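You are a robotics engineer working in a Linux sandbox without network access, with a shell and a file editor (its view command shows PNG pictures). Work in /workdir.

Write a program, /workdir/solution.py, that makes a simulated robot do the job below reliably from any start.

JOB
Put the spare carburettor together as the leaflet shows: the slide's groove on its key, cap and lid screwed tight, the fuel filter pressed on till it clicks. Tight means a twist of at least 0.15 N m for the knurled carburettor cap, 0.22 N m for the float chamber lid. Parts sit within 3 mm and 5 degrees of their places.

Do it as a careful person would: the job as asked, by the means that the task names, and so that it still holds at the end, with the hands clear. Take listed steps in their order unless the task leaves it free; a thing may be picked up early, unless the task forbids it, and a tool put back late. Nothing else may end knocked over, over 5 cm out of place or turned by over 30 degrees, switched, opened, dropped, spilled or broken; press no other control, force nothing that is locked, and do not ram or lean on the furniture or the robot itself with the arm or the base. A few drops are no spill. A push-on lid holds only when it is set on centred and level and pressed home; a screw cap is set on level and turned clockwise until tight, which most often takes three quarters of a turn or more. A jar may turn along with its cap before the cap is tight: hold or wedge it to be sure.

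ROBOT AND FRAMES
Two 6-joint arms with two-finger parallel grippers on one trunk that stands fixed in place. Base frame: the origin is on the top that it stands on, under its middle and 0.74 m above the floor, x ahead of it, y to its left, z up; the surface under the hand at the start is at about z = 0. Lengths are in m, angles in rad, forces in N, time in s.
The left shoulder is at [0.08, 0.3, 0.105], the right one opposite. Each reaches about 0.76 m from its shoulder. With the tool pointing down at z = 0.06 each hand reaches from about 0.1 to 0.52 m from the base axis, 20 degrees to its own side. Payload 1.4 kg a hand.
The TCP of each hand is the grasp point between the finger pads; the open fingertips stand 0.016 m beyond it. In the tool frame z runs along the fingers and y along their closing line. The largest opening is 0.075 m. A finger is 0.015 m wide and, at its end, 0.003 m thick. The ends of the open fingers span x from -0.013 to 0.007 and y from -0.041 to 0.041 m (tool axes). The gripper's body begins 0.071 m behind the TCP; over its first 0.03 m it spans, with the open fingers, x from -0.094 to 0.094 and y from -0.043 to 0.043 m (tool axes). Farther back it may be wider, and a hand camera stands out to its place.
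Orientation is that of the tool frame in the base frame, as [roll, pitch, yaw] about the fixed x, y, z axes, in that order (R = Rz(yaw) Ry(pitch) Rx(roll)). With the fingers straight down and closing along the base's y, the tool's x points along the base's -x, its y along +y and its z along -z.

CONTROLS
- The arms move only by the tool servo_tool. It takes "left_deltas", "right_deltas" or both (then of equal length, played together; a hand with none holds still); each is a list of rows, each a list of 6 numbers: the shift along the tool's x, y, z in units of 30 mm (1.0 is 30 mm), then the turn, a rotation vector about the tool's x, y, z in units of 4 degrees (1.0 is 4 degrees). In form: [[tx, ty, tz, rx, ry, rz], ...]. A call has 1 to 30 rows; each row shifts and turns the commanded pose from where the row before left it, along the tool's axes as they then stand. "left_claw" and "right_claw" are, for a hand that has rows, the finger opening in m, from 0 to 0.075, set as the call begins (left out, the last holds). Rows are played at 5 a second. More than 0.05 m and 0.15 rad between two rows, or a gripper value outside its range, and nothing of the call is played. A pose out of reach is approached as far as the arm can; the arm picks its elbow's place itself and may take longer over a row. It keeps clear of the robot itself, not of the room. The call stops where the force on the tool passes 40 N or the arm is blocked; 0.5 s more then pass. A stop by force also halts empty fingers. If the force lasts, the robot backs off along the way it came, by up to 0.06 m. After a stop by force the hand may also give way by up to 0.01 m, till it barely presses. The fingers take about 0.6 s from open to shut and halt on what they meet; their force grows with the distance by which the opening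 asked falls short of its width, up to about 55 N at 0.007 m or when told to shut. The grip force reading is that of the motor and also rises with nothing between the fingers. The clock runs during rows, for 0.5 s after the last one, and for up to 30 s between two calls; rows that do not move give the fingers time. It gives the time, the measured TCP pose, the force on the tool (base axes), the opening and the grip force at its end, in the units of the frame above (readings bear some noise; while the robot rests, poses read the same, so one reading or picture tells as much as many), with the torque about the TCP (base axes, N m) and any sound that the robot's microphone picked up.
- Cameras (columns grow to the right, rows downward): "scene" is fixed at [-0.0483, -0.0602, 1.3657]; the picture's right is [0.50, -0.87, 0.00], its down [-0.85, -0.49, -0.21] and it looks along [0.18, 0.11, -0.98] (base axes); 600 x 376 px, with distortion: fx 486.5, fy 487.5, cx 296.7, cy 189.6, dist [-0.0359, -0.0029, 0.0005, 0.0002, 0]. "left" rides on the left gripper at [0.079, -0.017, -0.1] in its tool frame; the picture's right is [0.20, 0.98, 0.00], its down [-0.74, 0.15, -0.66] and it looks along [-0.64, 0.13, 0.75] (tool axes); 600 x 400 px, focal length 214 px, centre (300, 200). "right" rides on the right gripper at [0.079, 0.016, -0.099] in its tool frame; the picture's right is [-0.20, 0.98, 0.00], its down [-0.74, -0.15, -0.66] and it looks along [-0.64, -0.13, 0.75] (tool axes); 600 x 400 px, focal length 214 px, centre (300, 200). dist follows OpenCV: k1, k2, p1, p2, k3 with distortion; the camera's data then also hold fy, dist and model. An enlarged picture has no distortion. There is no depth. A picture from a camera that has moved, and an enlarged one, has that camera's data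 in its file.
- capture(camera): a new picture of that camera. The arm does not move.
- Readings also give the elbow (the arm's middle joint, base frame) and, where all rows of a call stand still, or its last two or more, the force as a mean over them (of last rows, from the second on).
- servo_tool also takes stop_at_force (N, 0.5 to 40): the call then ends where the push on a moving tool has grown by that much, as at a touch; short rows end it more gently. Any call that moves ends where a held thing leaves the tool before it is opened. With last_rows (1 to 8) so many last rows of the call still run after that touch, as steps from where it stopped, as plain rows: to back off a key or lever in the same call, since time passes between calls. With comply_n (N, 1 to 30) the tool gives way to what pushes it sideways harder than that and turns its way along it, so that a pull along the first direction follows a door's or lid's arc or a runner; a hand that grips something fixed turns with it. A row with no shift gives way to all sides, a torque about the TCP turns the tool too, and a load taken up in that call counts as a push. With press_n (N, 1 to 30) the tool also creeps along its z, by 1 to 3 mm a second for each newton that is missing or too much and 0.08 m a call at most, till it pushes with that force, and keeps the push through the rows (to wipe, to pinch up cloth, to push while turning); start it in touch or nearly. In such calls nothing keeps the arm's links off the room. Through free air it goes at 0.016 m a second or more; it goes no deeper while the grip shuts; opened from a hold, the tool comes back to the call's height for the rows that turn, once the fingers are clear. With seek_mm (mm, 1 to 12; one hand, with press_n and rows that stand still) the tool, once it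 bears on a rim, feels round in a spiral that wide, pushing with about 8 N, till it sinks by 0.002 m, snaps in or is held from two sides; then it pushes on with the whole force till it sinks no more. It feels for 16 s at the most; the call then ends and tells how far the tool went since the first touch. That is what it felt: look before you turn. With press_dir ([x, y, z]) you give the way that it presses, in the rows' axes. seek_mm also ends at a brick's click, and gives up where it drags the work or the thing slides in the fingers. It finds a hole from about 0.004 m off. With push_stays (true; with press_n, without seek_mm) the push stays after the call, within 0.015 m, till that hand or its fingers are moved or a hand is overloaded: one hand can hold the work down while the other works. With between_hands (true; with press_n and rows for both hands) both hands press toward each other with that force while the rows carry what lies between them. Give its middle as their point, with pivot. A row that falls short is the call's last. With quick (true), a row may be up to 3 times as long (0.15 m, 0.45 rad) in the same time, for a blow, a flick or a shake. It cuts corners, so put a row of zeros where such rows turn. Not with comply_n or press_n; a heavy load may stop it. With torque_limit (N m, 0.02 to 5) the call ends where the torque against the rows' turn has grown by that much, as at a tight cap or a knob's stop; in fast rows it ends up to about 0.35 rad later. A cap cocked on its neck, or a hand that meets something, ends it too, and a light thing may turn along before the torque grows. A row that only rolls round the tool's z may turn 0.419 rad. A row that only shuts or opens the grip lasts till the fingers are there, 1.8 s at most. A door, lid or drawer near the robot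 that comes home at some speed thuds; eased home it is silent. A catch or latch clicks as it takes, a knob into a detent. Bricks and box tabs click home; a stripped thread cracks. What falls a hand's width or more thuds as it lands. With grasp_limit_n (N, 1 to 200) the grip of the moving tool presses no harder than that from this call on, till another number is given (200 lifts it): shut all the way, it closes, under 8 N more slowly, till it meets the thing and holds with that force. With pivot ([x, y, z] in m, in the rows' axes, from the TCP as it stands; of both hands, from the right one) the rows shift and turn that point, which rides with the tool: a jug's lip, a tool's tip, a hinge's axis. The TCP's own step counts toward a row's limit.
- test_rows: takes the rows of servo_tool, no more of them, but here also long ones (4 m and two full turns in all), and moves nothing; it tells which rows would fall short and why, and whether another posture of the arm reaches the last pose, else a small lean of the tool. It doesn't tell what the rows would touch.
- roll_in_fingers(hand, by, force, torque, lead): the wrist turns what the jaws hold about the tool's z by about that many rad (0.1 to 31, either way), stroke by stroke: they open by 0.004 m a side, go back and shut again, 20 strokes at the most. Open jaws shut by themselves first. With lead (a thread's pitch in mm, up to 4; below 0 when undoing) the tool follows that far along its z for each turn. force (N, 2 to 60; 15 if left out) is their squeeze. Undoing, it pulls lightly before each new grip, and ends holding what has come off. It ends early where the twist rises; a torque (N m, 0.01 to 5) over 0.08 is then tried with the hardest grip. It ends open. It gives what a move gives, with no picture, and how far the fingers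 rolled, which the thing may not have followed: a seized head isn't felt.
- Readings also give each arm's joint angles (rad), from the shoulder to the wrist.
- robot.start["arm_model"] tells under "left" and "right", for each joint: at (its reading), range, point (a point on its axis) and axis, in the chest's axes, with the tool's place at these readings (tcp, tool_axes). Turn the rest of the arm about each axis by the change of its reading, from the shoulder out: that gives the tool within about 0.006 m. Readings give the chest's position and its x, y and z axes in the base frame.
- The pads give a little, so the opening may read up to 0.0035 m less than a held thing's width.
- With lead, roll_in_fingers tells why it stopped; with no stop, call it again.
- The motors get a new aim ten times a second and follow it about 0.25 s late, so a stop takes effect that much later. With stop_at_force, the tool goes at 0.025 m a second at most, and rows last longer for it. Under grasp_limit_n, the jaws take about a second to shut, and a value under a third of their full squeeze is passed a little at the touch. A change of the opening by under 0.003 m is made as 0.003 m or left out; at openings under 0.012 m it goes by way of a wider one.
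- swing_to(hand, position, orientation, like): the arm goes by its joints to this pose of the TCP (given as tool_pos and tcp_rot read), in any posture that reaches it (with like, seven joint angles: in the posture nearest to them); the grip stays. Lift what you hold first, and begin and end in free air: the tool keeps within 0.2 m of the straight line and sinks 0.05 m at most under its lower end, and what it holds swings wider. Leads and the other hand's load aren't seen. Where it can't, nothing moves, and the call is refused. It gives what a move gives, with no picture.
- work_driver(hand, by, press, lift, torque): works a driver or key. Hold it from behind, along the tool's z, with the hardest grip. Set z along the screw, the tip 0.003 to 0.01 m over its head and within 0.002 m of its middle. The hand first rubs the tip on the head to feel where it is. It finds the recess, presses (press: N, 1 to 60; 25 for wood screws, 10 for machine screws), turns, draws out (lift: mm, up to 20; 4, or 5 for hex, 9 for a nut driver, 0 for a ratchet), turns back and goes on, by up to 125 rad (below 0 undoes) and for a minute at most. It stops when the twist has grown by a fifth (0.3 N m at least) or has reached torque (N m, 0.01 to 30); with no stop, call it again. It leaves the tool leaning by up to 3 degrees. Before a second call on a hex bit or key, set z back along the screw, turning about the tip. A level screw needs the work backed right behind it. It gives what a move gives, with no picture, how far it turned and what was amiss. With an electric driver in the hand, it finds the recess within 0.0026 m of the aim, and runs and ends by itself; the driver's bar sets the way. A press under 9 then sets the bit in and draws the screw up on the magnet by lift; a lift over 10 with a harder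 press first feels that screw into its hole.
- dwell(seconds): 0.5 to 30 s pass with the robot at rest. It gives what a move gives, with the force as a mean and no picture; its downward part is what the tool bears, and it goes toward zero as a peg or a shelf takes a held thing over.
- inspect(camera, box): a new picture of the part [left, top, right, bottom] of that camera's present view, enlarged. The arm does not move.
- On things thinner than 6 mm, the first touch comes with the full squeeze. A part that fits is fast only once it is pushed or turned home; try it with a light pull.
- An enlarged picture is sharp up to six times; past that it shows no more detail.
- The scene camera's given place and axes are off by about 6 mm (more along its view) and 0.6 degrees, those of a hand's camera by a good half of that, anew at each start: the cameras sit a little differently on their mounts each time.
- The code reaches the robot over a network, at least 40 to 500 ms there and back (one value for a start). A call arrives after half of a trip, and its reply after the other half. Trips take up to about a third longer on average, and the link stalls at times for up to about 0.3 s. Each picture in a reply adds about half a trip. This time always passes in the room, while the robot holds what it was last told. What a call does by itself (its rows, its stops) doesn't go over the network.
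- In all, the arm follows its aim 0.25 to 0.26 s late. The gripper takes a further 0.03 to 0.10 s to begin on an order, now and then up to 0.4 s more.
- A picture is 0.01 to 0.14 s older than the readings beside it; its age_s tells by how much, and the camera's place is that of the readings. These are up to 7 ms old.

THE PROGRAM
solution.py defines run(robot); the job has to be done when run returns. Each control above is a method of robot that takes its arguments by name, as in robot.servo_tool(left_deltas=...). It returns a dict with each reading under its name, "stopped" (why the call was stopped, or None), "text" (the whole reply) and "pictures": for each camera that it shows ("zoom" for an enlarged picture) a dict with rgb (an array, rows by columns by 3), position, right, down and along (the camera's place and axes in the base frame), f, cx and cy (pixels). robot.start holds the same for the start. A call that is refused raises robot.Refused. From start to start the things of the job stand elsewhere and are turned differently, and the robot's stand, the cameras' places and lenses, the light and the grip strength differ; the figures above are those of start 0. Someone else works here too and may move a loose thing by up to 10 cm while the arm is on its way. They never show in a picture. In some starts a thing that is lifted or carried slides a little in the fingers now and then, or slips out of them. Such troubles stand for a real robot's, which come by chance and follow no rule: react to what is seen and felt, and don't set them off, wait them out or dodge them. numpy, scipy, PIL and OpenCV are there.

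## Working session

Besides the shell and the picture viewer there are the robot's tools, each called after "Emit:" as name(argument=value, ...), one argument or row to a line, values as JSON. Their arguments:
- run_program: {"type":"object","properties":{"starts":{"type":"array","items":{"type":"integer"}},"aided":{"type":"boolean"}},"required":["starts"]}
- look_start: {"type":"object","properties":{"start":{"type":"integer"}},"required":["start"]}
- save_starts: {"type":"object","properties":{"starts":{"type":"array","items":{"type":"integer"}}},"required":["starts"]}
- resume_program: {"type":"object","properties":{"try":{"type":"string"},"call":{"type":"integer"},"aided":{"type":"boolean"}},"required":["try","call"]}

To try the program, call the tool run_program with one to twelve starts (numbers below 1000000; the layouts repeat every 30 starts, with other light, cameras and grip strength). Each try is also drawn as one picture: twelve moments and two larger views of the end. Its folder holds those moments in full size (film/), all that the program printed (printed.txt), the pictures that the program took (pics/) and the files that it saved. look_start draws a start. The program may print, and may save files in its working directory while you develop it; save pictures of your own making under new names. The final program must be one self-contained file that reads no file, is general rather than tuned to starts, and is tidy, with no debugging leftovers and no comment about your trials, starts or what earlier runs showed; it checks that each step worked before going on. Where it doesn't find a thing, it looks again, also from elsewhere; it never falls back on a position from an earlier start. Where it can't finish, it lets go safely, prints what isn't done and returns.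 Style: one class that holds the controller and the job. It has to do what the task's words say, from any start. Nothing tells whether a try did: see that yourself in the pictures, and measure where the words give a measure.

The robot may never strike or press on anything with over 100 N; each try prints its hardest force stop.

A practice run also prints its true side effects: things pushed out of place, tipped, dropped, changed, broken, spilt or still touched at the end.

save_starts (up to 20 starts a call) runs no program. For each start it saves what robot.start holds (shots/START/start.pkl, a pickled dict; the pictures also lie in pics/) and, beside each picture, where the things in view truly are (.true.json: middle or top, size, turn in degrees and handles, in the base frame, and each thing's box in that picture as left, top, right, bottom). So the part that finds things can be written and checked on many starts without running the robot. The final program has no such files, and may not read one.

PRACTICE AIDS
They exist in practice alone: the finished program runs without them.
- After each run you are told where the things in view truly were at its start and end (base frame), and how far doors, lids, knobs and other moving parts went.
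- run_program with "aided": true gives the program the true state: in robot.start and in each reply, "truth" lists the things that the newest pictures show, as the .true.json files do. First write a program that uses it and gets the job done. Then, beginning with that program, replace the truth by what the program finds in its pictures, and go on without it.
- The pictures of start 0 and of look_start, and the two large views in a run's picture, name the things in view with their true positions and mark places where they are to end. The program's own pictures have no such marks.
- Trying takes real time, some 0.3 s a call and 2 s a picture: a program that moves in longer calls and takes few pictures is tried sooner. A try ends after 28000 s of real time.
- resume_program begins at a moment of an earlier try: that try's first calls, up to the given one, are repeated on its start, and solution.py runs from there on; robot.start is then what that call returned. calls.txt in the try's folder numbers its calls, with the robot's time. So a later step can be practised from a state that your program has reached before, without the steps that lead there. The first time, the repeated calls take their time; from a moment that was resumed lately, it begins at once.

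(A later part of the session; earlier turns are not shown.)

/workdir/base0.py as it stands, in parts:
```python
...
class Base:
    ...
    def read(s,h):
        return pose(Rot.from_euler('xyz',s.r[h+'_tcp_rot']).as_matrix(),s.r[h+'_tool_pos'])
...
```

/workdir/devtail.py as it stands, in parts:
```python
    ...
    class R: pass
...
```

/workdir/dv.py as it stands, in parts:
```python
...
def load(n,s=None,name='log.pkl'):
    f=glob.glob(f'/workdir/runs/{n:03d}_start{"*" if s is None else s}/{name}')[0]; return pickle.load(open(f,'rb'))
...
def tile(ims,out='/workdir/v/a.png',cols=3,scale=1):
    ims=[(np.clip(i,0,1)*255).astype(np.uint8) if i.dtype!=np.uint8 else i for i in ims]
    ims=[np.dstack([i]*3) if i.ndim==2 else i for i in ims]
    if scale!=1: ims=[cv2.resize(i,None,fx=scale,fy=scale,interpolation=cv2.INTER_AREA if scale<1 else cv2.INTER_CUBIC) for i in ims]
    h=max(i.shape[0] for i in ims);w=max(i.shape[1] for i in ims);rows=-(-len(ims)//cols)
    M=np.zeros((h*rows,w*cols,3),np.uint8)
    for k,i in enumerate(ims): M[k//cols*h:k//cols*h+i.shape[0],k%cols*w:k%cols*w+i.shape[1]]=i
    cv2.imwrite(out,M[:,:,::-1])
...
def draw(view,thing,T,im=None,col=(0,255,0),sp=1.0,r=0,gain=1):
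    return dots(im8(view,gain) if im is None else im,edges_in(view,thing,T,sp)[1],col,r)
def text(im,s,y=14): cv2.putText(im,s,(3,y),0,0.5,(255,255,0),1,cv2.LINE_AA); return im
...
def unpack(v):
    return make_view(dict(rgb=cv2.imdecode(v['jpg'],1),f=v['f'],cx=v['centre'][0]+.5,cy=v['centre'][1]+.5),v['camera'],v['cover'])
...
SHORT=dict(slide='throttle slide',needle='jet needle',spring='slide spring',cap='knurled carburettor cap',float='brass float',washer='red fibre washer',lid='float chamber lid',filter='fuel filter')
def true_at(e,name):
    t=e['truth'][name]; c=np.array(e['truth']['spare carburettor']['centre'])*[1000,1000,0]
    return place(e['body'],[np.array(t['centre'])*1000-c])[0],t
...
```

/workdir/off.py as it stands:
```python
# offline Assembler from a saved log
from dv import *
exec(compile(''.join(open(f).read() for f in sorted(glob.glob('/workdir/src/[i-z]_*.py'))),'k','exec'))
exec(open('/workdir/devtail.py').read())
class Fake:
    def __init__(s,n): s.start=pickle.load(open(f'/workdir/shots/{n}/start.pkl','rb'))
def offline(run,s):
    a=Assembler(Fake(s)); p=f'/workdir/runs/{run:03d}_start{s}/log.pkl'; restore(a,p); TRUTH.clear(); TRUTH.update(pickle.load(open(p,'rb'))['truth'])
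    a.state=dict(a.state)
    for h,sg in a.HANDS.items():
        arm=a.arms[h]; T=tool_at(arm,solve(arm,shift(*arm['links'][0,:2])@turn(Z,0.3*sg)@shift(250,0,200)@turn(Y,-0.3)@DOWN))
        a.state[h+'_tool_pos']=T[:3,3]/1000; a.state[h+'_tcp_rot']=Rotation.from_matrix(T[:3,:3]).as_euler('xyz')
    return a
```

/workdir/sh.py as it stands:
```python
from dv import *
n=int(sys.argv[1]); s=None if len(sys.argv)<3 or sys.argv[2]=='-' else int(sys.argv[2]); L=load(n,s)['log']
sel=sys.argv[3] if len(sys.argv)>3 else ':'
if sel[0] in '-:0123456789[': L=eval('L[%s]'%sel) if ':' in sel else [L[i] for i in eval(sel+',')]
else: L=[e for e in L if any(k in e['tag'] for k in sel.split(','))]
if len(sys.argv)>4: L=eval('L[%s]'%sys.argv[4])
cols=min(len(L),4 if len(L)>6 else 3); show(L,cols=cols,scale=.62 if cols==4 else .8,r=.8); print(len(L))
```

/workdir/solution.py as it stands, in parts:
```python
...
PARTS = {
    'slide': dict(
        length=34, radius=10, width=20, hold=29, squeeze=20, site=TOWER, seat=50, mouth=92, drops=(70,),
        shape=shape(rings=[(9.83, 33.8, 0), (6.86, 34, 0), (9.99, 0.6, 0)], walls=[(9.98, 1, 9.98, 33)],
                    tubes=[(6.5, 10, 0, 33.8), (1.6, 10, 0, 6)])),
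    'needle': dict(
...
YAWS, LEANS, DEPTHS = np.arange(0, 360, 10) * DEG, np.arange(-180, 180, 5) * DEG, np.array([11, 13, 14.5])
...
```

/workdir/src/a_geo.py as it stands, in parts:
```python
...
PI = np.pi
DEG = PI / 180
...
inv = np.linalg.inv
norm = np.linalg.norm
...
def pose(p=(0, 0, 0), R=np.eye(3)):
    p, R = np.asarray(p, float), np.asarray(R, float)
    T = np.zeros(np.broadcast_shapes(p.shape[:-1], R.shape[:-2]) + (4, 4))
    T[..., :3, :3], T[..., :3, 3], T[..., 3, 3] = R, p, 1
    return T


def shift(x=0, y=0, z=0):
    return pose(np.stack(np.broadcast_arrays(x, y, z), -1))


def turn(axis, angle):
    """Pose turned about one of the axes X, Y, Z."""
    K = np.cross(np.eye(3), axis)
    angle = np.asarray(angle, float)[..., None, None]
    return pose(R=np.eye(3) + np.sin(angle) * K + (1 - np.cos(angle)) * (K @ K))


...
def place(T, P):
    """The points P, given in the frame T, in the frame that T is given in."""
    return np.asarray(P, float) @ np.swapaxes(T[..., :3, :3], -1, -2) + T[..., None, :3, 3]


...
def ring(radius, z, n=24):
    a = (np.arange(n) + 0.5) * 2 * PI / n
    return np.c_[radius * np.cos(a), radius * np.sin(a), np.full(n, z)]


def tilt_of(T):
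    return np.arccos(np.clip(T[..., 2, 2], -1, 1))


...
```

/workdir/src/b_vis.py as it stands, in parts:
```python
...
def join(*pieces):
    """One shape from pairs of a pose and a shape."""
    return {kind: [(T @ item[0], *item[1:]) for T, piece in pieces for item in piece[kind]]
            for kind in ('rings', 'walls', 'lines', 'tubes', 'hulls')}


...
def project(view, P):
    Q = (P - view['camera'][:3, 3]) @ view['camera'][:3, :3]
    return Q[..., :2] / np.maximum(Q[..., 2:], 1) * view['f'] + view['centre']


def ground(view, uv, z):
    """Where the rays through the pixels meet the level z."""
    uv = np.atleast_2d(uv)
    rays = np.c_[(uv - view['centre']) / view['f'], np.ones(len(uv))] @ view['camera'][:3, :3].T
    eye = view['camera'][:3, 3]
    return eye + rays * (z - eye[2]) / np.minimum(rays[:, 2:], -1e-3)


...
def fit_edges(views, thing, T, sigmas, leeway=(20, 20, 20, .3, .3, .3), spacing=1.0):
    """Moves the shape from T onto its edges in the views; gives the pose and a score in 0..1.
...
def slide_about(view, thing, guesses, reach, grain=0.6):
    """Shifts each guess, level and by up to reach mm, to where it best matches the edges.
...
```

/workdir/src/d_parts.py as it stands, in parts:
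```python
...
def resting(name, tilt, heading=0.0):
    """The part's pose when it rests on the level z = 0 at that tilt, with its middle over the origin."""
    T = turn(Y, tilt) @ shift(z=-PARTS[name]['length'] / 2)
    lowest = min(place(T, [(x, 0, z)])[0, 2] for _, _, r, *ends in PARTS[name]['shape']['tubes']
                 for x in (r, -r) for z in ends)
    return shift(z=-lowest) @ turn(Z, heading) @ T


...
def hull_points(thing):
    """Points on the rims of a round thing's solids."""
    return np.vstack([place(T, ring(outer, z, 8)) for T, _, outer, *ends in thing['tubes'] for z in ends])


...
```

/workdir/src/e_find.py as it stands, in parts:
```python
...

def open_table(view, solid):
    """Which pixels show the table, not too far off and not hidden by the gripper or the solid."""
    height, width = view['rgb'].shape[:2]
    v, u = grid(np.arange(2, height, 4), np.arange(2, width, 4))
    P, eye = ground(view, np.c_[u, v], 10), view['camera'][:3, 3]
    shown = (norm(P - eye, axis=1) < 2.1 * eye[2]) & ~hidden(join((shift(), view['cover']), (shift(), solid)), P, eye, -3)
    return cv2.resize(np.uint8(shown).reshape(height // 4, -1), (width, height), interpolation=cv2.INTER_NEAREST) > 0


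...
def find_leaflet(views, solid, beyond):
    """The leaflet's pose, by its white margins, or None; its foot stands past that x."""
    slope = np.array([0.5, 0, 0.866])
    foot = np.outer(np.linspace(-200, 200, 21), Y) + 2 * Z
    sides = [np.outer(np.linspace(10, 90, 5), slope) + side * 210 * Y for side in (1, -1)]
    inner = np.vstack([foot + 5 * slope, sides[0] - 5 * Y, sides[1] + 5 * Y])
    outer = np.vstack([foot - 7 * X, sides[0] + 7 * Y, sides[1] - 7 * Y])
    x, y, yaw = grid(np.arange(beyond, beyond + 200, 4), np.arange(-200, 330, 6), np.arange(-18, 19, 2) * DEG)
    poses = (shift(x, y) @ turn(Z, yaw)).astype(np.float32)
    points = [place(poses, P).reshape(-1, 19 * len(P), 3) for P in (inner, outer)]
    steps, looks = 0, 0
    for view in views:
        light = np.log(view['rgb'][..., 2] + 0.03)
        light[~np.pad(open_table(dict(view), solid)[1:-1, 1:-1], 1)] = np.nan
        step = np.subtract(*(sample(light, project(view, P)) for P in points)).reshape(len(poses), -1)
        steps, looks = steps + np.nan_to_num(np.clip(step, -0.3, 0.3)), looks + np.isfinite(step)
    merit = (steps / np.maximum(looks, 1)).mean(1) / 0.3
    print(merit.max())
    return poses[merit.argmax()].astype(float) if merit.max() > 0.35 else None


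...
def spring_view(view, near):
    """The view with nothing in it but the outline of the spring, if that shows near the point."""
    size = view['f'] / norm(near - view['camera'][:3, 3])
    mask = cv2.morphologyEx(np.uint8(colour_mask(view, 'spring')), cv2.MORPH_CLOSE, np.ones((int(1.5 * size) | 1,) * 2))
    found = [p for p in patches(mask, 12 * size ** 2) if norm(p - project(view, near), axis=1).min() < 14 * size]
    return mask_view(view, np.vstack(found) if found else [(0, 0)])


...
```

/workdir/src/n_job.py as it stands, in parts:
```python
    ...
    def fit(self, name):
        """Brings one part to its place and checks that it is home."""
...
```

View /workdir/start0/pics/000_scene.png

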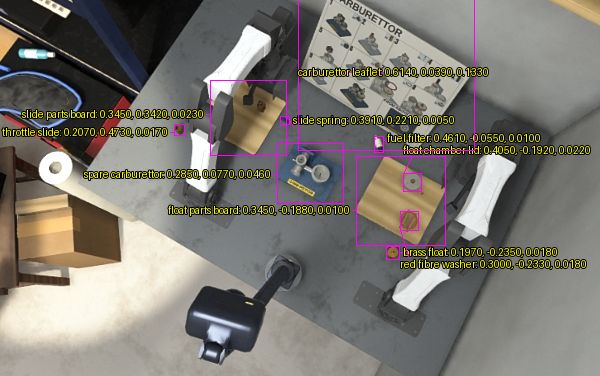

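```bash
cd /workdir && cat x2.py; python3 - <<'E'
from dv import *
D=load(12,0); print([e['tag'] for e in D['log']])
for k,t in D['truth'].items(): print(k,t)
E
```

```text
NAMES={'left':['throttle slide','jet needle','slide spring','knurled carburettor cap'],'right':['brass float','red fibre washer','float chamber lid','fuel filter']}
def run(robot):
    a=Assembler(watch(robot)); import io,contextlib
    buf=io.StringIO()
    try:
      with contextlib.redirect_stdout(buf):
        for h in a.HANDS: a.park(h)
        for h,sg in a.HANDS.items():
            m=a.arms[h]['mount']; sc=a.find_mount(h); print('mount',sc,to_six(m@inv(a.arms[h]['mount']))*[1,1,1,57,57,57])
            a.calibrate(h)
            t=TRUTH['carburettor leaflet']; a.things['leaflet']=(pose(np.array(t['centre'])*[1000,1000,0])@turn(Z,(t['yaw']+90)*DEG)@shift(-100),LEAFLET)
            for r,b in((190,-45),(290,-50),(400,-35),(400,-5),(290,-5),(400,22),(290,35),(190,35)):
                p=np.r_[60+r*np.cos(b*DEG),sg*(300+r*np.sin(b*DEG)),0]
                if a.look_at(h,p,170,90):
                    a.debug('survey '+h,a.view(h,box=(90,0,510,280)))
                    if b in(-35,-45): a.debug('wide '+h,a.view(h))
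                else: print('no survey pose',p)
            for n in NAMES[h]:
                if n not in TRUTH: continue
                c=np.array(TRUTH[n]['centre'])*1000; a.set_gap(h,75 if n[0] in 'rk' or 'lid' in n else 45)
                for way,reach in((-1.2,55),(0.3,50),(1.5,45)):
                    p=c.copy(); p[2]=TRUTH[n]['foot_top_z'][1]*1000-5
                    if a.look_at(h,p,reach,max(40,p[2]+15),way): a.debug(n,a.view(h,c[None],48))
                    else: print('no look pose',n)
            a.park(h)
    finally:
        dump(a); open('out.txt','w').write(buf.getvalue())
        print(*[l for l in buf.getvalue().split('\n') if l.startswith(('no','   !'))],[len(x['sightings']) for x in a.arms.values()],sum('body' in l for l in buf.getvalue().split('\n')))
['body', 'body', 'body', 'body', 'body', 'body', 'body', 'body', 'body', 'body', 'survey left', 'wide left', 'survey left', 'survey left', 'wide left', 'survey left', 'survey left', 'survey left', 'survey left', 'survey left', 'throttle slide', 'throttle slide', 'throttle slide', 'jet needle', 'jet needle', 'jet needle', 'slide spring', 'knurled carburettor cap', 'knurled carburettor cap', 'knurled carburettor cap', 'body', 'body', 'body', 'body', 'body', 'body', 'body', 'body', 'body', 'body', 'body', 'survey right', 'wide right', 'survey right', 'survey right', 'wide right', 'survey right', 'survey right', 'survey right', 'survey right', 'brass float', 'brass float', 'brass float', 'red fibre washer', 'red fibre washer', 'float chamber lid', 'float chamber lid', 'float chamber lid', 'fuel filter', 'fuel filter']
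spare carburettor {'name': 'spare carburettor', 'centre': [0.285, 0.077, 0.046], 'size': [0.16, 0.12, 0.092], 'yaw': -90.0, 'tilt': 0, 'foot_top_z': [0.0, 0.092]}
throttle slide {'name': 'throttle slide', 'centre': [0.207, 0.473, 0.017], 'size': [0.02, 0.02, 0.034], 'yaw': -106.0, 'tilt': 0, 'foot_top_z': [0.0, 0.034]}
jet needle {'name': 'jet needle', 'centre': [0.385, 0.297, 0.033], 'size': [0.007, 0.007, 0.044], 'yaw': -90.0, 'tilt': 0, 'foot_top_z': [0.011, 0.055]}
slide spring {'name': 'slide spring', 'centre': [0.391, 0.221, 0.005], 'size': [0.012, 0.012, 0.026], 'yaw': -11.0, 'tilt': 90, 'foot_top_z': [-0.002, 0.013]}
brass float {'name': 'brass float', 'centre': [0.197, -0.235, 0.018], 'size': [0.034, 0.034, 0.036], 'yaw': -164.0, 'tilt': 0, 'foot_top_z': [0.0, 0.036]}
red fibre washer {'name': 'red fibre washer', 'centre': [0.3, -0.233, 0.018], 'size': [0.051, 0.051, 0.002], 'yaw': -90.0, 'tilt': 0, 'foot_top_z': [0.017, 0.019]}
float chamber lid {'name': 'float chamber lid', 'centre': [0.405, -0.192, 0.022], 'size': [0.051, 0.051, 0.026], 'yaw': -144.0, 'tilt': 0, 'foot_top_z': [0.009, 0.035]}
fuel filter {'name': 'fuel filter', 'centre': [0.461, -0.055, 0.01], 'size': [0.02, 0.02, 0.049], 'yaw': -133.0, 'tilt': 90, 'foot_top_z': [0.0, 0.02]}
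slide parts board {'name': 'slide parts board', 'centre': [0.345, 0.342, 0.023], 'size': [0.2, 0.19, 0.045], 'yaw': -90.0, 'tilt': 0, 'foot_top_z': [0.0, 0.045]}
float parts board {'name': 'float parts board', 'centre': [0.345, -0.188, 0.01], 'size': [0.2, 0.19, 0.019], 'yaw': -90.0, 'tilt': 0, 'foot_top_z': [0.0, 0.019]}
carburettor leaflet {'name': 'carburettor leaflet', 'centre': [0.614, 0.039, 0.133], 'size': [0.42, 0.193, 0.265], 'yaw': -95.0, 'tilt': 0, 'foot_top_z': [0.0, 0.265]}
knurled carburettor cap {'name': 'knurled carburettor cap', 'centre': [0.252, 0.4, 0.022], 'size': [0.035, 0.035, 0.026], 'yaw': -18.0, 'tilt': 0, 'foot_top_z': [0.009, 0.035]}
```

```bash
cd /workdir && python3 sh.py 12 19 'survey' && python3 - <<'E'
from dv import *
import json
# distribution of the parts' positions over starts 0..19 (from the scene truth)
P={}
for s in range(20):
    for f in glob.glob(f'shots/{s}/pics/*.true.json'):
        T=json.load(open(f))
        T=T if isinstance(T,list) else T.get('things',T)
        for t in T: P.setdefault(t['name'],{})[s]=t
for k,n in SHORT.items():
    print(k,[(s,int(t['centre'][0]*1000),int(t['centre'][1]*1000)) for s,t in P[n].items()])
E
```

```text
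14
slide [(0, 207, 473), (1, 242, 366), (2, 437, 430), (3, 394, 316), (4, 411, 209), (5, 436, 229), (6, 325, 398), (7, 240, 342), (8, 455, 241), (9, 334, 323), (10, 213, 224), (11, 283, 299), (12, 194, 337), (13, 195, 408), (14, 299, 381), (15, 307, 342), (16, 215, 191), (17, 214, 225), (18, 189, 310)]
needle [(0, 385, 297), (2, 335, 247), (3, 316, 288), (4, 385, 297), (6, 364, 303), (7, 385, 147), (8, 385, 297), (10, 422, 292), (11, 372, 167), (13, 385, 247), (14, 383, 297), (15, 385, 147), (16, 385, 197), (17, 335, 197), (18, 385, 297), (19, 346, 391)]
spring [(0, 391, 221), (1, 390, 193), (2, 321, 133), (3, 410, 284), (4, 223, 287), (5, 278, 133), (6, 349, 341), (7, 263, 160), (8, 272, 350), (9, 305, 405), (10, 425, 321), (11, 355, 204), (12, 376, 296), (13, 199, 264), (14, 408, 399), (15, 443, 71), (16, 279, 379), (17, 442, 248), (18, 425, 322), (19, 274, 378)]
cap [(1, 335, 174), (2, 447, 357), (3, 376, 161), (4, 468, 380), (5, 210, 222), (6, 405, 320), (7, 428, 237), (8, 361, 200), (9, 306, 506), (10, 382, 287), (11, 493, 259), (12, 288, 228), (13, 485, 302), (14, 449, 248), (15, 462, 271), (16, 389, 341), (17, 218, 381), (18, 450, 488), (19, 398, 491)]
float [(0, 197, -235), (1, 140, -191), (2, 367, -114), (3, 382, -93), (4, 266, -58), (5, 362, -291), (6, 266, -381), (7, 186, -429), (8, 202, -118), (9, 286, -71), (10, 440, -283), (11, 238, -199), (12, 337, -165), (13, 229, -137), (14, 466, -259), (15, 403, -243), (16, 274, -207), (17, 245, -147), (18, 268, -59), (19, 266, -22)]
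washer [(0, 300, -233), (1, 250, -283), (2, 230, -292), (3, 236, -274), (4, 273, -251), (5, 250, -333), (6, 300, -283), (7, 300, -383), (8, 300, -233), (9, 254, -266), (10, 215, -318), (11, 300, -383), (12, 200, -283), (13, 265, -290), (14, 261, -318), (15, 300, -383), (16, 296, -326), (18, 281, -293), (19, 298, -215)]
lid [(0, 405, -192), (1, 178, -264), (2, 225, -141), (3, 138, -144), (4, 486, -221), (5, 155, -400), (6, 391, -229), (7, 190, -283), (8, 427, -28), (9, 343, -227), (10, 260, -125), (11, 461, -193), (12, 153, -393), (13, 305, -124), (14, 424, -95), (15, 484, -326), (16, 195, -358), (17, 391, -137), (18, 437, -48), (19, 387, -81)]
filter [(0, 461, -55), (1, 285, -97), (2, 143, -247), (3, 423, -255), (4, 305, -326), (5, 350, -149), (6, 220, -278), (7, 280, -208), (8, 358, -130), (9, 248, -342), (10, 474, -221), (11, 364, -463), (12, 209, -175), (13, 202, -229), (14, 388, -274), (15, 217, -350), (16, 488, -163), (17, 314, -423), (18, 337, -352), (19, 314, -109)]
```

View /workdir/v/a.png

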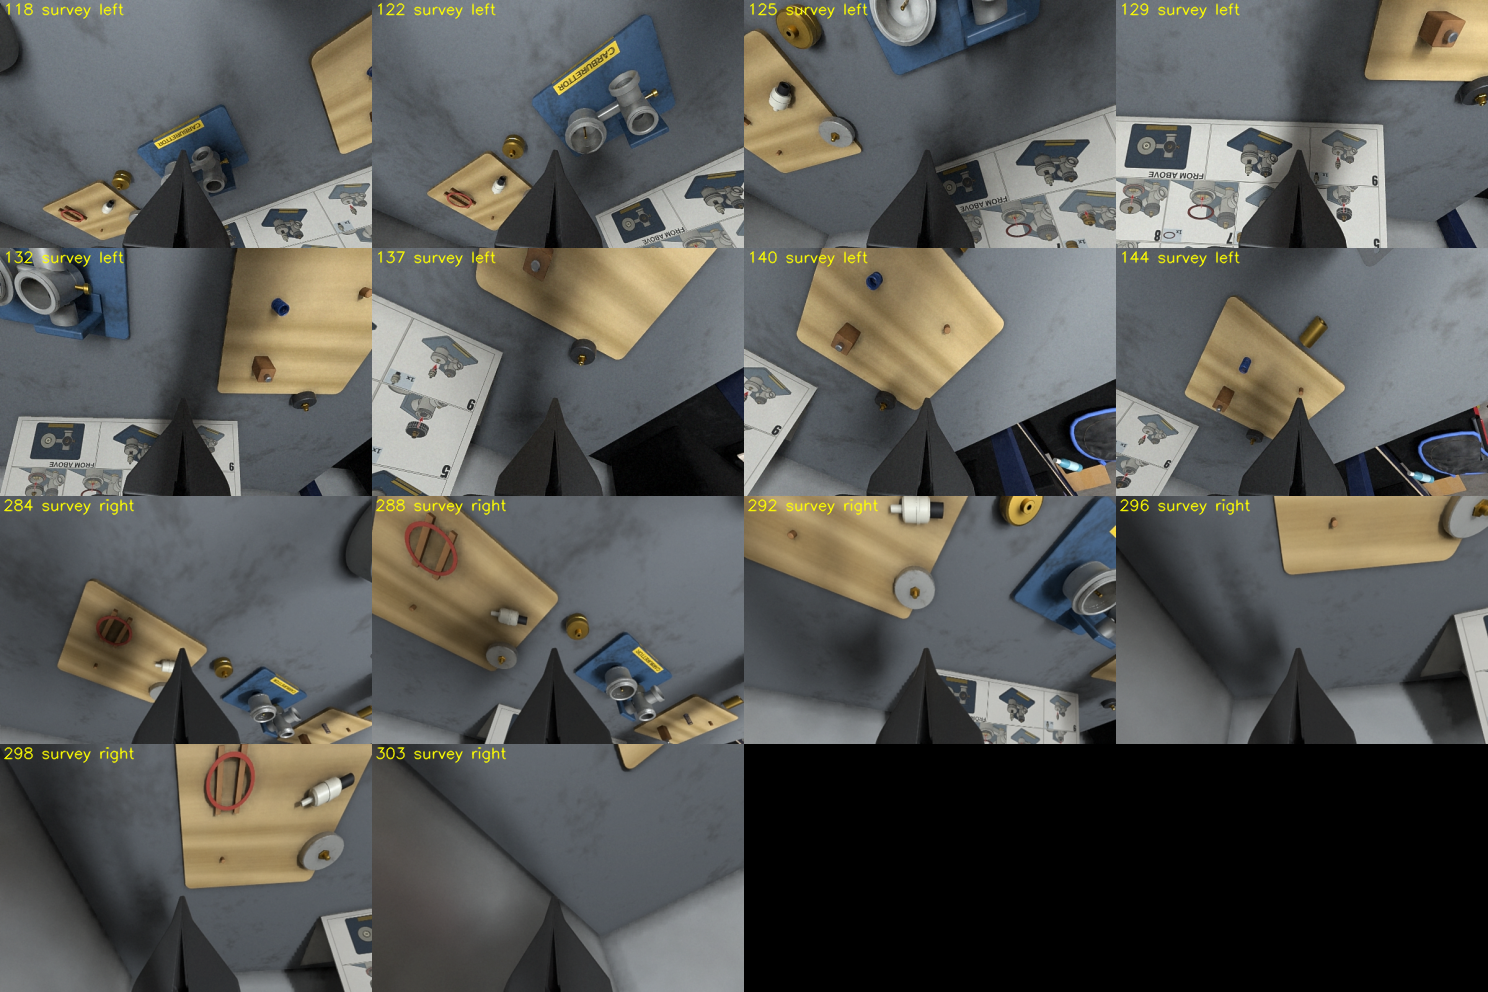

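```bash
cd /workdir && cp -r src old/src_ctx4 && python3 - <<'E'
import re
p='src/e_find.py'; s=open(p).read()
s=s.replace("    print(merit.max())\n","").replace("open_table(dict(view), solid)","open_table(view, solid)")
s+='''

def support(flats, point):
    """Height of the highest of the flat things under the point; a flat is a pose and its half sizes."""
    return max([0.0] + [T[2, 3] for T, half in flats if (np.abs(place(inv(T), [point])[0, :2]) < half).all()])


def bedded(name, T, eye, flats):
    """The part's pose, moved along the line of sight until it rests on what is under it."""
    for _ in range(2):
        P = place(T, hull_points(PARTS[name]['shape']))
        low = P[:, 2].min()
        foot = np.average(P, 0, np.exp((low - P[:, 2]) / 1.5))
        T = pose((foot - eye) * (support(flats, foot) - low) / (foot - eye)[2]) @ T
    return T


def recognise(view, name, spot, flats, reach=18):
    """The part's pose near the spot that best explains the view, and its score."""
    thing, eye = PARTS[name]['shape'], view['camera'][:3, 3]
    levels = [support(flats, spot + P) for P in ring(PARTS[name]['radius'] + 10, 0, 8)]
    ways = [resting(name, 0)] * (name != 'needle')
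    ways += [resting(name, PI / 2, yaw) for yaw in np.arange(0, 360, 12) * DEG if name != 'washer']
    if np.ptp(levels) > 0:
        ways += [resting(name, tilt * DEG, yaw) for tilt in (12, 24) for yaw in YAWS[::3] if PARTS[name]['radius'] > 15]
    guesses = []
    for way in ways:
        middle = ground(view, project(view, spot), support(flats, spot) + place(way, [PARTS[name]['length'] / 2 * Z])[0, 2])[0]
        guesses.append(shift(*middle[:2], support(flats, spot)) @ way)
    if name == 'spring':
        view = spring_view(view, spot)
    grain = max(0.6, norm(spot - eye) / view['f'])
    fits = [(guesses[0], 0.0)]
    for T in slide_about(view, thing, np.array(guesses), reach, grain)[:4]:
        for sigmas in ((1.5, 1, .7), (.7, .5, .4)):
            T, score = fit_edges([view], thing, bedded(name, T, eye, flats), sigmas, (4, 4, 1, .1, .1, .3), 0.8)
        fits.append((T, score))
    return max(fits, key=lambda fit: fit[1])
'''
open(p,'w').write(s)
E
cat > t27.py <<'E'
from off import *
import multiprocessing as mp
def flats_of(e):
    F=[(e['body']@shift(z=12),(61,81.5))]
    for n in ('slide parts board','float parts board'):
        p,tr=true_at(e,n); T=shift(*p[:2],9)@pose(R=e['body'][:3,:3])@turn(Z,(tr['yaw']+90)*DEG); F.append((T,(95,100)))
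    F.append((T@shift(-45,-45,8),(32,14)))
    return F
def job(s):
    D=load(12,s); L=D['log']; last=L[-1]; F=flats_of(last); out=[]; ims=[]
    for e in L:
        for n in PARTS:
            if e['tag']==SHORT[n] and n!='needle':
                v=unpack(e['view']); p,tr=true_at(e,SHORT[n]); spot=ground(v,project(v,p),15)[0]+np.random.randn(3)*(4,4,0)
                t=time.time(); R={k:recognise(v,k,spot,F) for k in PARTS if k!='needle'}; T,sc=R[n]
                c=place(T,[PARTS[n]['length']/2*Z])[0]; o=max((r[1],k) for k,r in R.items() if k!=n)
                out.append('%2d %-7s %.2f  other %.2f %-7s err %s tilt %.0f/%.0f %.1fs'%(s,n,sc,*o,(c-p).round(),tilt_of(T)/DEG,tr['tilt'],time.time()-t))
    return out
if __name__=='__main__':
    with mp.Pool(2) as P: R=sum(P.map(job,(0,1,2,3,9,13,14,19)),[])
    print('\n'.join(sorted(R,key=lambda l:l[3:10])))
E
OMP_NUM_THREADS=1 OPENBLAS_NUM_THREADS=1 timeout 560 python3 t27.py
```

```text
 0 cap     0.58  other 0.35 float   err [ 1.  2. -1.] tilt 1/0 1.2s
 0 cap     0.58  other 0.37 float   err [ 0.  4. -1.] tilt 1/0 1.2s
 0 cap     0.64  other 0.31 float   err [-0.  3. -1.] tilt 1/0 1.2s
 1 cap     0.61  other 0.30 float   err [-0. -2. -1.] tilt 0/0 1.1s
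 1 cap     0.65  other 0.36 float   err [ 2.  1. -1.] tilt 0/0 1.0s
 1 cap     0.68  other 0.39 float   err [ 1.  2. -2.] tilt 0/0 1.0s
 2 cap     0.58  other 0.29 float   err [3. 1. 1.] tilt 1/0 1.1s
 2 cap     0.56  other 0.33 float   err [3. 2. 1.] tilt 1/0 1.1s
 2 cap     0.62  other 0.38 float   err [2. 3. 1.] tilt 1/0 1.1s
 3 cap     0.63  other 0.33 float   err [-0. -2. -2.] tilt 0/0 1.1s
 3 cap     0.64  other 0.35 float   err [ 1. -0. -2.] tilt 0/0 1.1s
 3 cap     0.63  other 0.32 float   err [ 1.  1. -1.] tilt 0/0 1.1s
 9 cap     0.72  other 0.34 float   err [4. 3. 2.] tilt 25/26 1.4s
 9 cap     0.67  other 0.35 float   err [4. 5. 1.] tilt 25/26 1.4s
 9 cap     0.72  other 0.35 float   err [2. 4. 2.] tilt 25/26 1.4s
13 cap     0.72  other 0.39 float   err [ 0.  0. -0.] tilt 0/0 1.1s
13 cap     0.61  other 0.34 float   err [2. 2. 0.] tilt 1/0 1.0s
13 cap     0.67  other 0.41 float   err [-1.  2.  0.] tilt 1/0 1.1s
14 cap     0.63  other 0.36 slide   err [ 0. -0. -2.] tilt 18/18 1.3s
14 cap     0.67  other 0.38 float   err [ 1.  3. -1.] tilt 18/18 1.3s
14 cap     0.55  other 0.41 float   err [-1.  3. -1.] tilt 19/18 1.3s
19 cap     0.74  other 0.66 lid     err [ 1. -0. -1.] tilt 1/0 1.0s
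19 cap     0.43  other 0.54 lid     err [-13.  -5.   4.] tilt 86/0 1.0s
19 cap     0.00  other 0.17 lid     err [2. 1. 0.] tilt 0/0 0.6s
 0 filter  0.70  other 0.44 slide   err [-0.  0.  1.] tilt 90/90 1.0s
 0 filter  0.69  other 0.41 slide   err [2. 1. 2.] tilt 90/90 1.0s
 1 filter  0.73  other 0.48 slide   err [ 0. -1. -0.] tilt 90/90 1.1s
 3 filter  0.00  other 0.77 lid     err [-2.  8. 14.] tilt 0/90 0.6s
 3 filter  0.57  other 0.52 slide   err [13.  3. -1.] tilt 93/90 0.8s
 3 filter  0.00  other 0.00 washer  err [ 1.  5. 14.] tilt 0/90 0.4s
 9 filter  0.66  other 0.35 slide   err [ 1. -2.  1.] tilt 86/86 1.2s
 9 filter  0.64  other 0.48 slide   err [ 1. -1.  0.] tilt 86/86 1.2s
 9 filter  0.67  other 0.42 slide   err [ 0. -1.  1.] tilt 86/86 1.2s
13 filter  0.71  other 0.40 slide   err [-1. -1.  0.] tilt 90/90 1.2s
13 filter  0.73  other 0.64 slide   err [-1. -2. -1.] tilt 90/90 1.2s
13 filter  0.75  other 0.71 slide   err [ 0. -1. -0.] tilt 89/90 1.2s
14 filter  0.71  other 0.37 slide   err [ 0. -3. -0.] tilt 90/90 1.2s
14 filter  0.75  other 0.45 slide   err [-0. -2. -1.] tilt 90/90 1.2s
14 filter  0.70  other 0.52 cap     err [-1. -2. -0.] tilt 90/90 1.1s
19 filter  0.66  other 0.40 slide   err [-1. -2. -0.] tilt 90/90 1.0s
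19 filter  0.71  other 0.48 slide   err [-1. -1. -1.] tilt 90/90 1.0s
19 filter  0.67  other 0.38 slide   err [-1. -1. -0.] tilt 89/90 1.0s
 0 float   0.70  other 0.41 slide   err [-1. -1. -1.] tilt 0/0 1.0s
 0 float   0.74  other 0.52 cap     err [-2. -3.  0.] tilt 0/0 1.0s
 0 float   0.79  other 0.45 cap     err [ 0. -1. -0.] tilt 0/0 1.0s
 1 float   0.72  other 0.47 cap     err [ 0. -2.  0.] tilt 0/0 1.1s
 2 float   0.72  other 0.46 cap     err [-1.  1.  1.] tilt 0/0 1.2s
 2 float   0.71  other 0.52 cap     err [-1.  0.  1.] tilt 0/0 1.0s
 2 float   0.86  other 0.53 cap     err [-1.  1.  1.] tilt 0/0 1.0s
 3 float   0.71  other 0.45 cap     err [ 0. -1.  0.] tilt 0/0 1.1s
 3 float   0.77  other 0.51 cap     err [-0. -0.  1.] tilt 0/0 1.1s
 3 float   0.82  other 0.55 cap     err [-0. -1.  0.] tilt 0/0 1.2s
 9 float   0.68  other 0.52 cap     err [ 1.  1. -0.] tilt 0/0 1.1s
 9 float   0.75  other 0.52 cap     err [-0.  1. -0.] tilt 0/0 1.1s
 9 float   0.75  other 0.46 cap     err [-0.  0. -0.] tilt 0/0 1.1s
13 float   0.74  other 0.47 cap     err [-0. -0. -1.] tilt 26/27 1.4s
13 float   0.77  other 0.46 cap     err [-1. -1. -1.] tilt 27/27 1.3s
13 float   0.74  other 0.44 cap     err [-0. -1. -0.] tilt 27/27 1.3s
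14 float   0.70  other 0.47 cap     err [ 1. -3.  0.] tilt 0/0 1.0s
14 float   0.75  other 0.46 cap     err [ 0. -2.  1.] tilt 0/0 1.0s
14 float   0.80  other 0.53 cap     err [ 0. -2.  1.] tilt 0/0 1.0s
19 float   0.72  other 0.52 cap     err [-1. -2. -0.] tilt 0/0 1.0s
19 float   0.76  other 0.47 cap     err [-1. -1. -0.] tilt 0/0 1.0s
19 float   0.83  other 0.52 cap     err [-1. -1. -1.] tilt 0/0 1.0s
 0 lid     0.57  other 0.31 washer  err [-1. -0.  1.] tilt 0/0 1.2s
 0 lid     0.57  other 0.32 washer  err [-1. -1.  1.] tilt 0/0 1.0s
 0 lid     0.61  other 0.34 washer  err [-0. -1.  1.] tilt 0/0 1.2s
 1 lid     0.69  other 0.41 washer  err [ 1. -1.  1.] tilt 12/12 1.3s
 1 lid     0.68  other 0.49 washer  err [ 1. -2.  1.] tilt 12/12 1.2s
 2 lid     0.61  other 0.47 washer  err [-0. -1. -1.] tilt 20/20 1.3s
 2 lid     0.62  other 0.34 slide   err [-0. -0.  0.] tilt 20/20 1.3s
 2 lid     0.63  other 0.41 washer  err [-0. -1.  0.] tilt 19/20 1.3s
 3 lid     0.63  other 0.47 washer  err [-0. -2.  0.] tilt 1/0 1.0s
 3 lid     0.62  other 0.28 slide   err [-0. -1. -0.] tilt 1/0 1.0s
 3 lid     0.59  other 0.28 slide   err [-0. -2.  0.] tilt 0/0 1.0s
 9 lid     0.59  other 0.23 slide   err [ 1. -1.  1.] tilt 0/0 1.1s
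 9 lid     0.59  other 0.40 washer  err [0. 1. 1.] tilt 0/0 1.0s
 9 lid     0.64  other 0.39 washer  err [-0.  0.  1.] tilt 1/0 1.0s
13 lid     0.63  other 0.29 float   err [-1. -1. -0.] tilt 19/19 1.3s
13 lid     0.66  other 0.33 washer  err [-1. -1.  1.] tilt 19/19 1.3s
13 lid     0.62  other 0.29 washer  err [-0. -1.  1.] tilt 19/19 1.3s
14 lid     0.66  other 0.46 washer  err [-0. -0.  1.] tilt 0/0 1.0s
14 lid     0.62  other 0.30 slide   err [-1. -1.  1.] tilt 0/0 1.0s
14 lid     0.63  other 0.28 slide   err [-1. -1.  1.] tilt 1/0 1.0s
19 lid     0.63  other 0.29 slide   err [-1.  0.  0.] tilt 0/0 1.2s
19 lid     0.61  other 0.35 washer  err [-1.  0.  1.] tilt 0/0 1.2s
19 lid     0.60  other 0.32 washer  err [-1. -0. -0.] tilt 1/0 1.2s
 0 slide   0.74  other 0.23 cap     err [0. 3. 1.] tilt 1/0 1.0s
 0 slide   0.75  other 0.26 lid     err [0. 3. 1.] tilt 1/0 1.0s
 0 slide   0.71  other 0.23 filter  err [1. 3. 1.] tilt 1/0 1.0s
 1 slide   0.69  other 0.23 cap     err [ 1. -0. -1.] tilt 1/0 1.0s
 1 slide   0.74  other 0.29 filter  err [ 2.  2. -1.] tilt 0/0 1.0s
 1 slide   0.77  other 0.23 cap     err [ 1.  2. -0.] tilt 1/0 1.0s
 2 slide   0.00  other 0.00 washer  err [-3. -6.  0.] tilt 0/0 0.4s
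 2 slide   0.67  other 0.34 filter  err [5. 7. 1.] tilt 2/0 1.0s
 2 slide   0.94  other 0.62 lid     err [1. 7. 0.] tilt 2/0 1.0s
 3 slide   0.54  other 0.32 filter  err [ 1. -0. -0.] tilt 89/89 1.2s
 3 slide   0.78  other 0.34 float   err [ 2.  1. -1.] tilt 88/89 1.2s
 3 slide   0.71  other 0.28 lid     err [2. 2. 2.] tilt 86/89 1.2s
 9 slide   0.52  other 0.35 filter  err [ 4. -2. -7.] tilt 2/0 1.3s
 9 slide   0.71  other 0.29 cap     err [3. 2. 0.] tilt 0/0 1.3s
 9 slide   0.76  other 0.32 filter  err [2. 3. 0.] tilt 1/0 1.3s
13 slide   0.76  other 0.31 filter  err [-0.  1.  1.] tilt 1/0 1.0s
14 slide   0.65  other 0.31 filter  err [ 0.  1. -1.] tilt 1/0 1.0s
14 slide   0.72  other 0.30 cap     err [-0.  2. -1.] tilt 0/0 1.0s
14 slide   0.68  other 0.33 cap     err [-0.  2. -1.] tilt 1/0 1.0s
19 slide   0.77  other 0.35 cap     err [-1.  1.  0.] tilt 89/90 1.1s
19 slide   0.76  other 0.32 cap     err [-2.  1.  0.] tilt 90/90 1.2s
19 slide   0.51  other 0.27 cap     err [-3.  2. -2.] tilt 98/90 1.1s
 0 spring  0.50  other 0.33 slide   err [ 0. -0. -0.] tilt 89/90 1.2s
 1 spring  0.78  other 0.34 slide   err [-0. -2. -1.] tilt 0/0 1.0s
 1 spring  0.79  other 0.40 slide   err [ 2.  1. -0.] tilt 0/0 1.1s
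 1 spring  0.69  other 0.36 slide   err [1. 2. 0.] tilt 0/0 1.0s
 2 spring  0.79  other 0.32 slide   err [ 1.  1. -1.] tilt 0/0 1.0s
 2 spring  0.75  other 0.36 slide   err [1. 2. 1.] tilt 1/0 1.1s
 2 spring  0.76  other 0.23 slide   err [1. 2. 0.] tilt 1/0 1.1s
 3 spring  0.76  other 0.47 slide   err [ 1. -1. -1.] tilt 0/0 1.1s
 3 spring  0.73  other 0.34 slide   err [2. 2. 1.] tilt 0/0 1.1s
 3 spring  0.79  other 0.45 slide   err [ 2.  3. -0.] tilt 1/0 1.2s
 9 spring  0.71  other 0.35 slide   err [ 4.  1. -2.] tilt 0/0 1.1s
 9 spring  0.75  other 0.39 slide   err [ 4.  5. -1.] tilt 0/0 1.1s
 9 spring  0.71  other 0.37 slide   err [ 2.  5. -2.] tilt 1/0 1.1s
13 spring  0.83  other 0.42 slide   err [-1.  1. -0.] tilt 1/0 1.0s
14 spring  0.76  other 0.29 slide   err [ 1.  2. -1.] tilt 0/0 1.2s
14 spring  0.48  other 0.38 slide   err [ 3.  6. -8.] tilt 3/0 1.2s
14 spring  0.74  other 0.46 slide   err [-1.  3. -1.] tilt 2/0 1.2s
19 spring  0.59  other 0.41 slide   err [ 1. -1. -2.] tilt 1/0 1.0s
19 spring  0.65  other 0.41 slide   err [-0.  2. -2.] tilt 1/0 1.0s
19 spring  0.56  other 0.38 slide   err [-2.  2. -2.] tilt 3/0 1.0s
 0 washer  0.68  other 0.34 cap     err [-0. -2. -1.] tilt 0/0 1.2s
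 0 washer  0.71  other 0.51 slide   err [-1. -1. -1.] tilt 1/0 1.2s
 1 washer  0.73  other 0.41 float   err [ 1. -3. -0.] tilt 1/0 1.3s
 1 washer  0.73  other 0.45 slide   err [ 2. -2. -0.] tilt 1/0 1.3s
 2 washer  0.69  other 0.40 slide   err [ 0. -2. -1.] tilt 1/0 1.2s
 2 washer  0.78  other 0.62 slide   err [-0. -0.  0.] tilt 1/0 1.1s
 3 washer  0.73  other 0.42 slide   err [-0. -3. -1.] tilt 1/0 1.3s
 3 washer  0.76  other 0.53 slide   err [-0. -2. -0.] tilt 1/0 1.2s
 9 washer  0.75  other 0.41 slide   err [ 1. -3. -0.] tilt 1/0 1.3s
 9 washer  0.77  other 0.47 slide   err [ 1. -1. -0.] tilt 1/0 1.3s
13 washer  0.65  other 0.39 slide   err [-0. -3. -1.] tilt 0/0 1.3s
13 washer  0.73  other 0.39 slide   err [-1. -2. -0.] tilt 0/0 1.2s
14 washer  0.71  other 0.39 slide   err [-0. -4. -1.] tilt 1/0 1.0s
14 washer  0.73  other 0.39 float   err [ 0. -2. -1.] tilt 0/0 1.2s
19 washer  0.66  other 0.40 slide   err [-1. -1. -1.] tilt 0/0 1.2s
19 washer  0.77  other 0.62 slide   err [-0. -1. -1.] tilt 1/0 1.2s
```

```bash
cd /workdir && cat > t28.py <<'E'
from t27 import *
ims=[]
for s,n in((3,'slide'),(19,'slide'),(19,'spring'),(9,'filter')):
    D=load(12,s); L=D['log']; F=flats_of(L[-1])
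    for e in L:
        if e['tag']==SHORT[n]:
            v=unpack(e['view']); p,tr=true_at(e,SHORT[n]); T,sc=recognise(v,n,ground(v,project(v,p),15)[0],F)
            im=draw(v,PARTS[n]['shape'],T,r=.8,sp=1.5,gain=1.3); u=project(v,p).astype(int); u=np.clip(u,(150,130),(450,270))
            ims.append(text(np.ascontiguousarray(im[u[1]-130:u[1]+130,u[0]-150:u[0]+150]),'%d %.2f'%(s,sc)))
tile(ims,cols=6,scale=.9)
E
python3 t28.py
```

```text
(no output)
```

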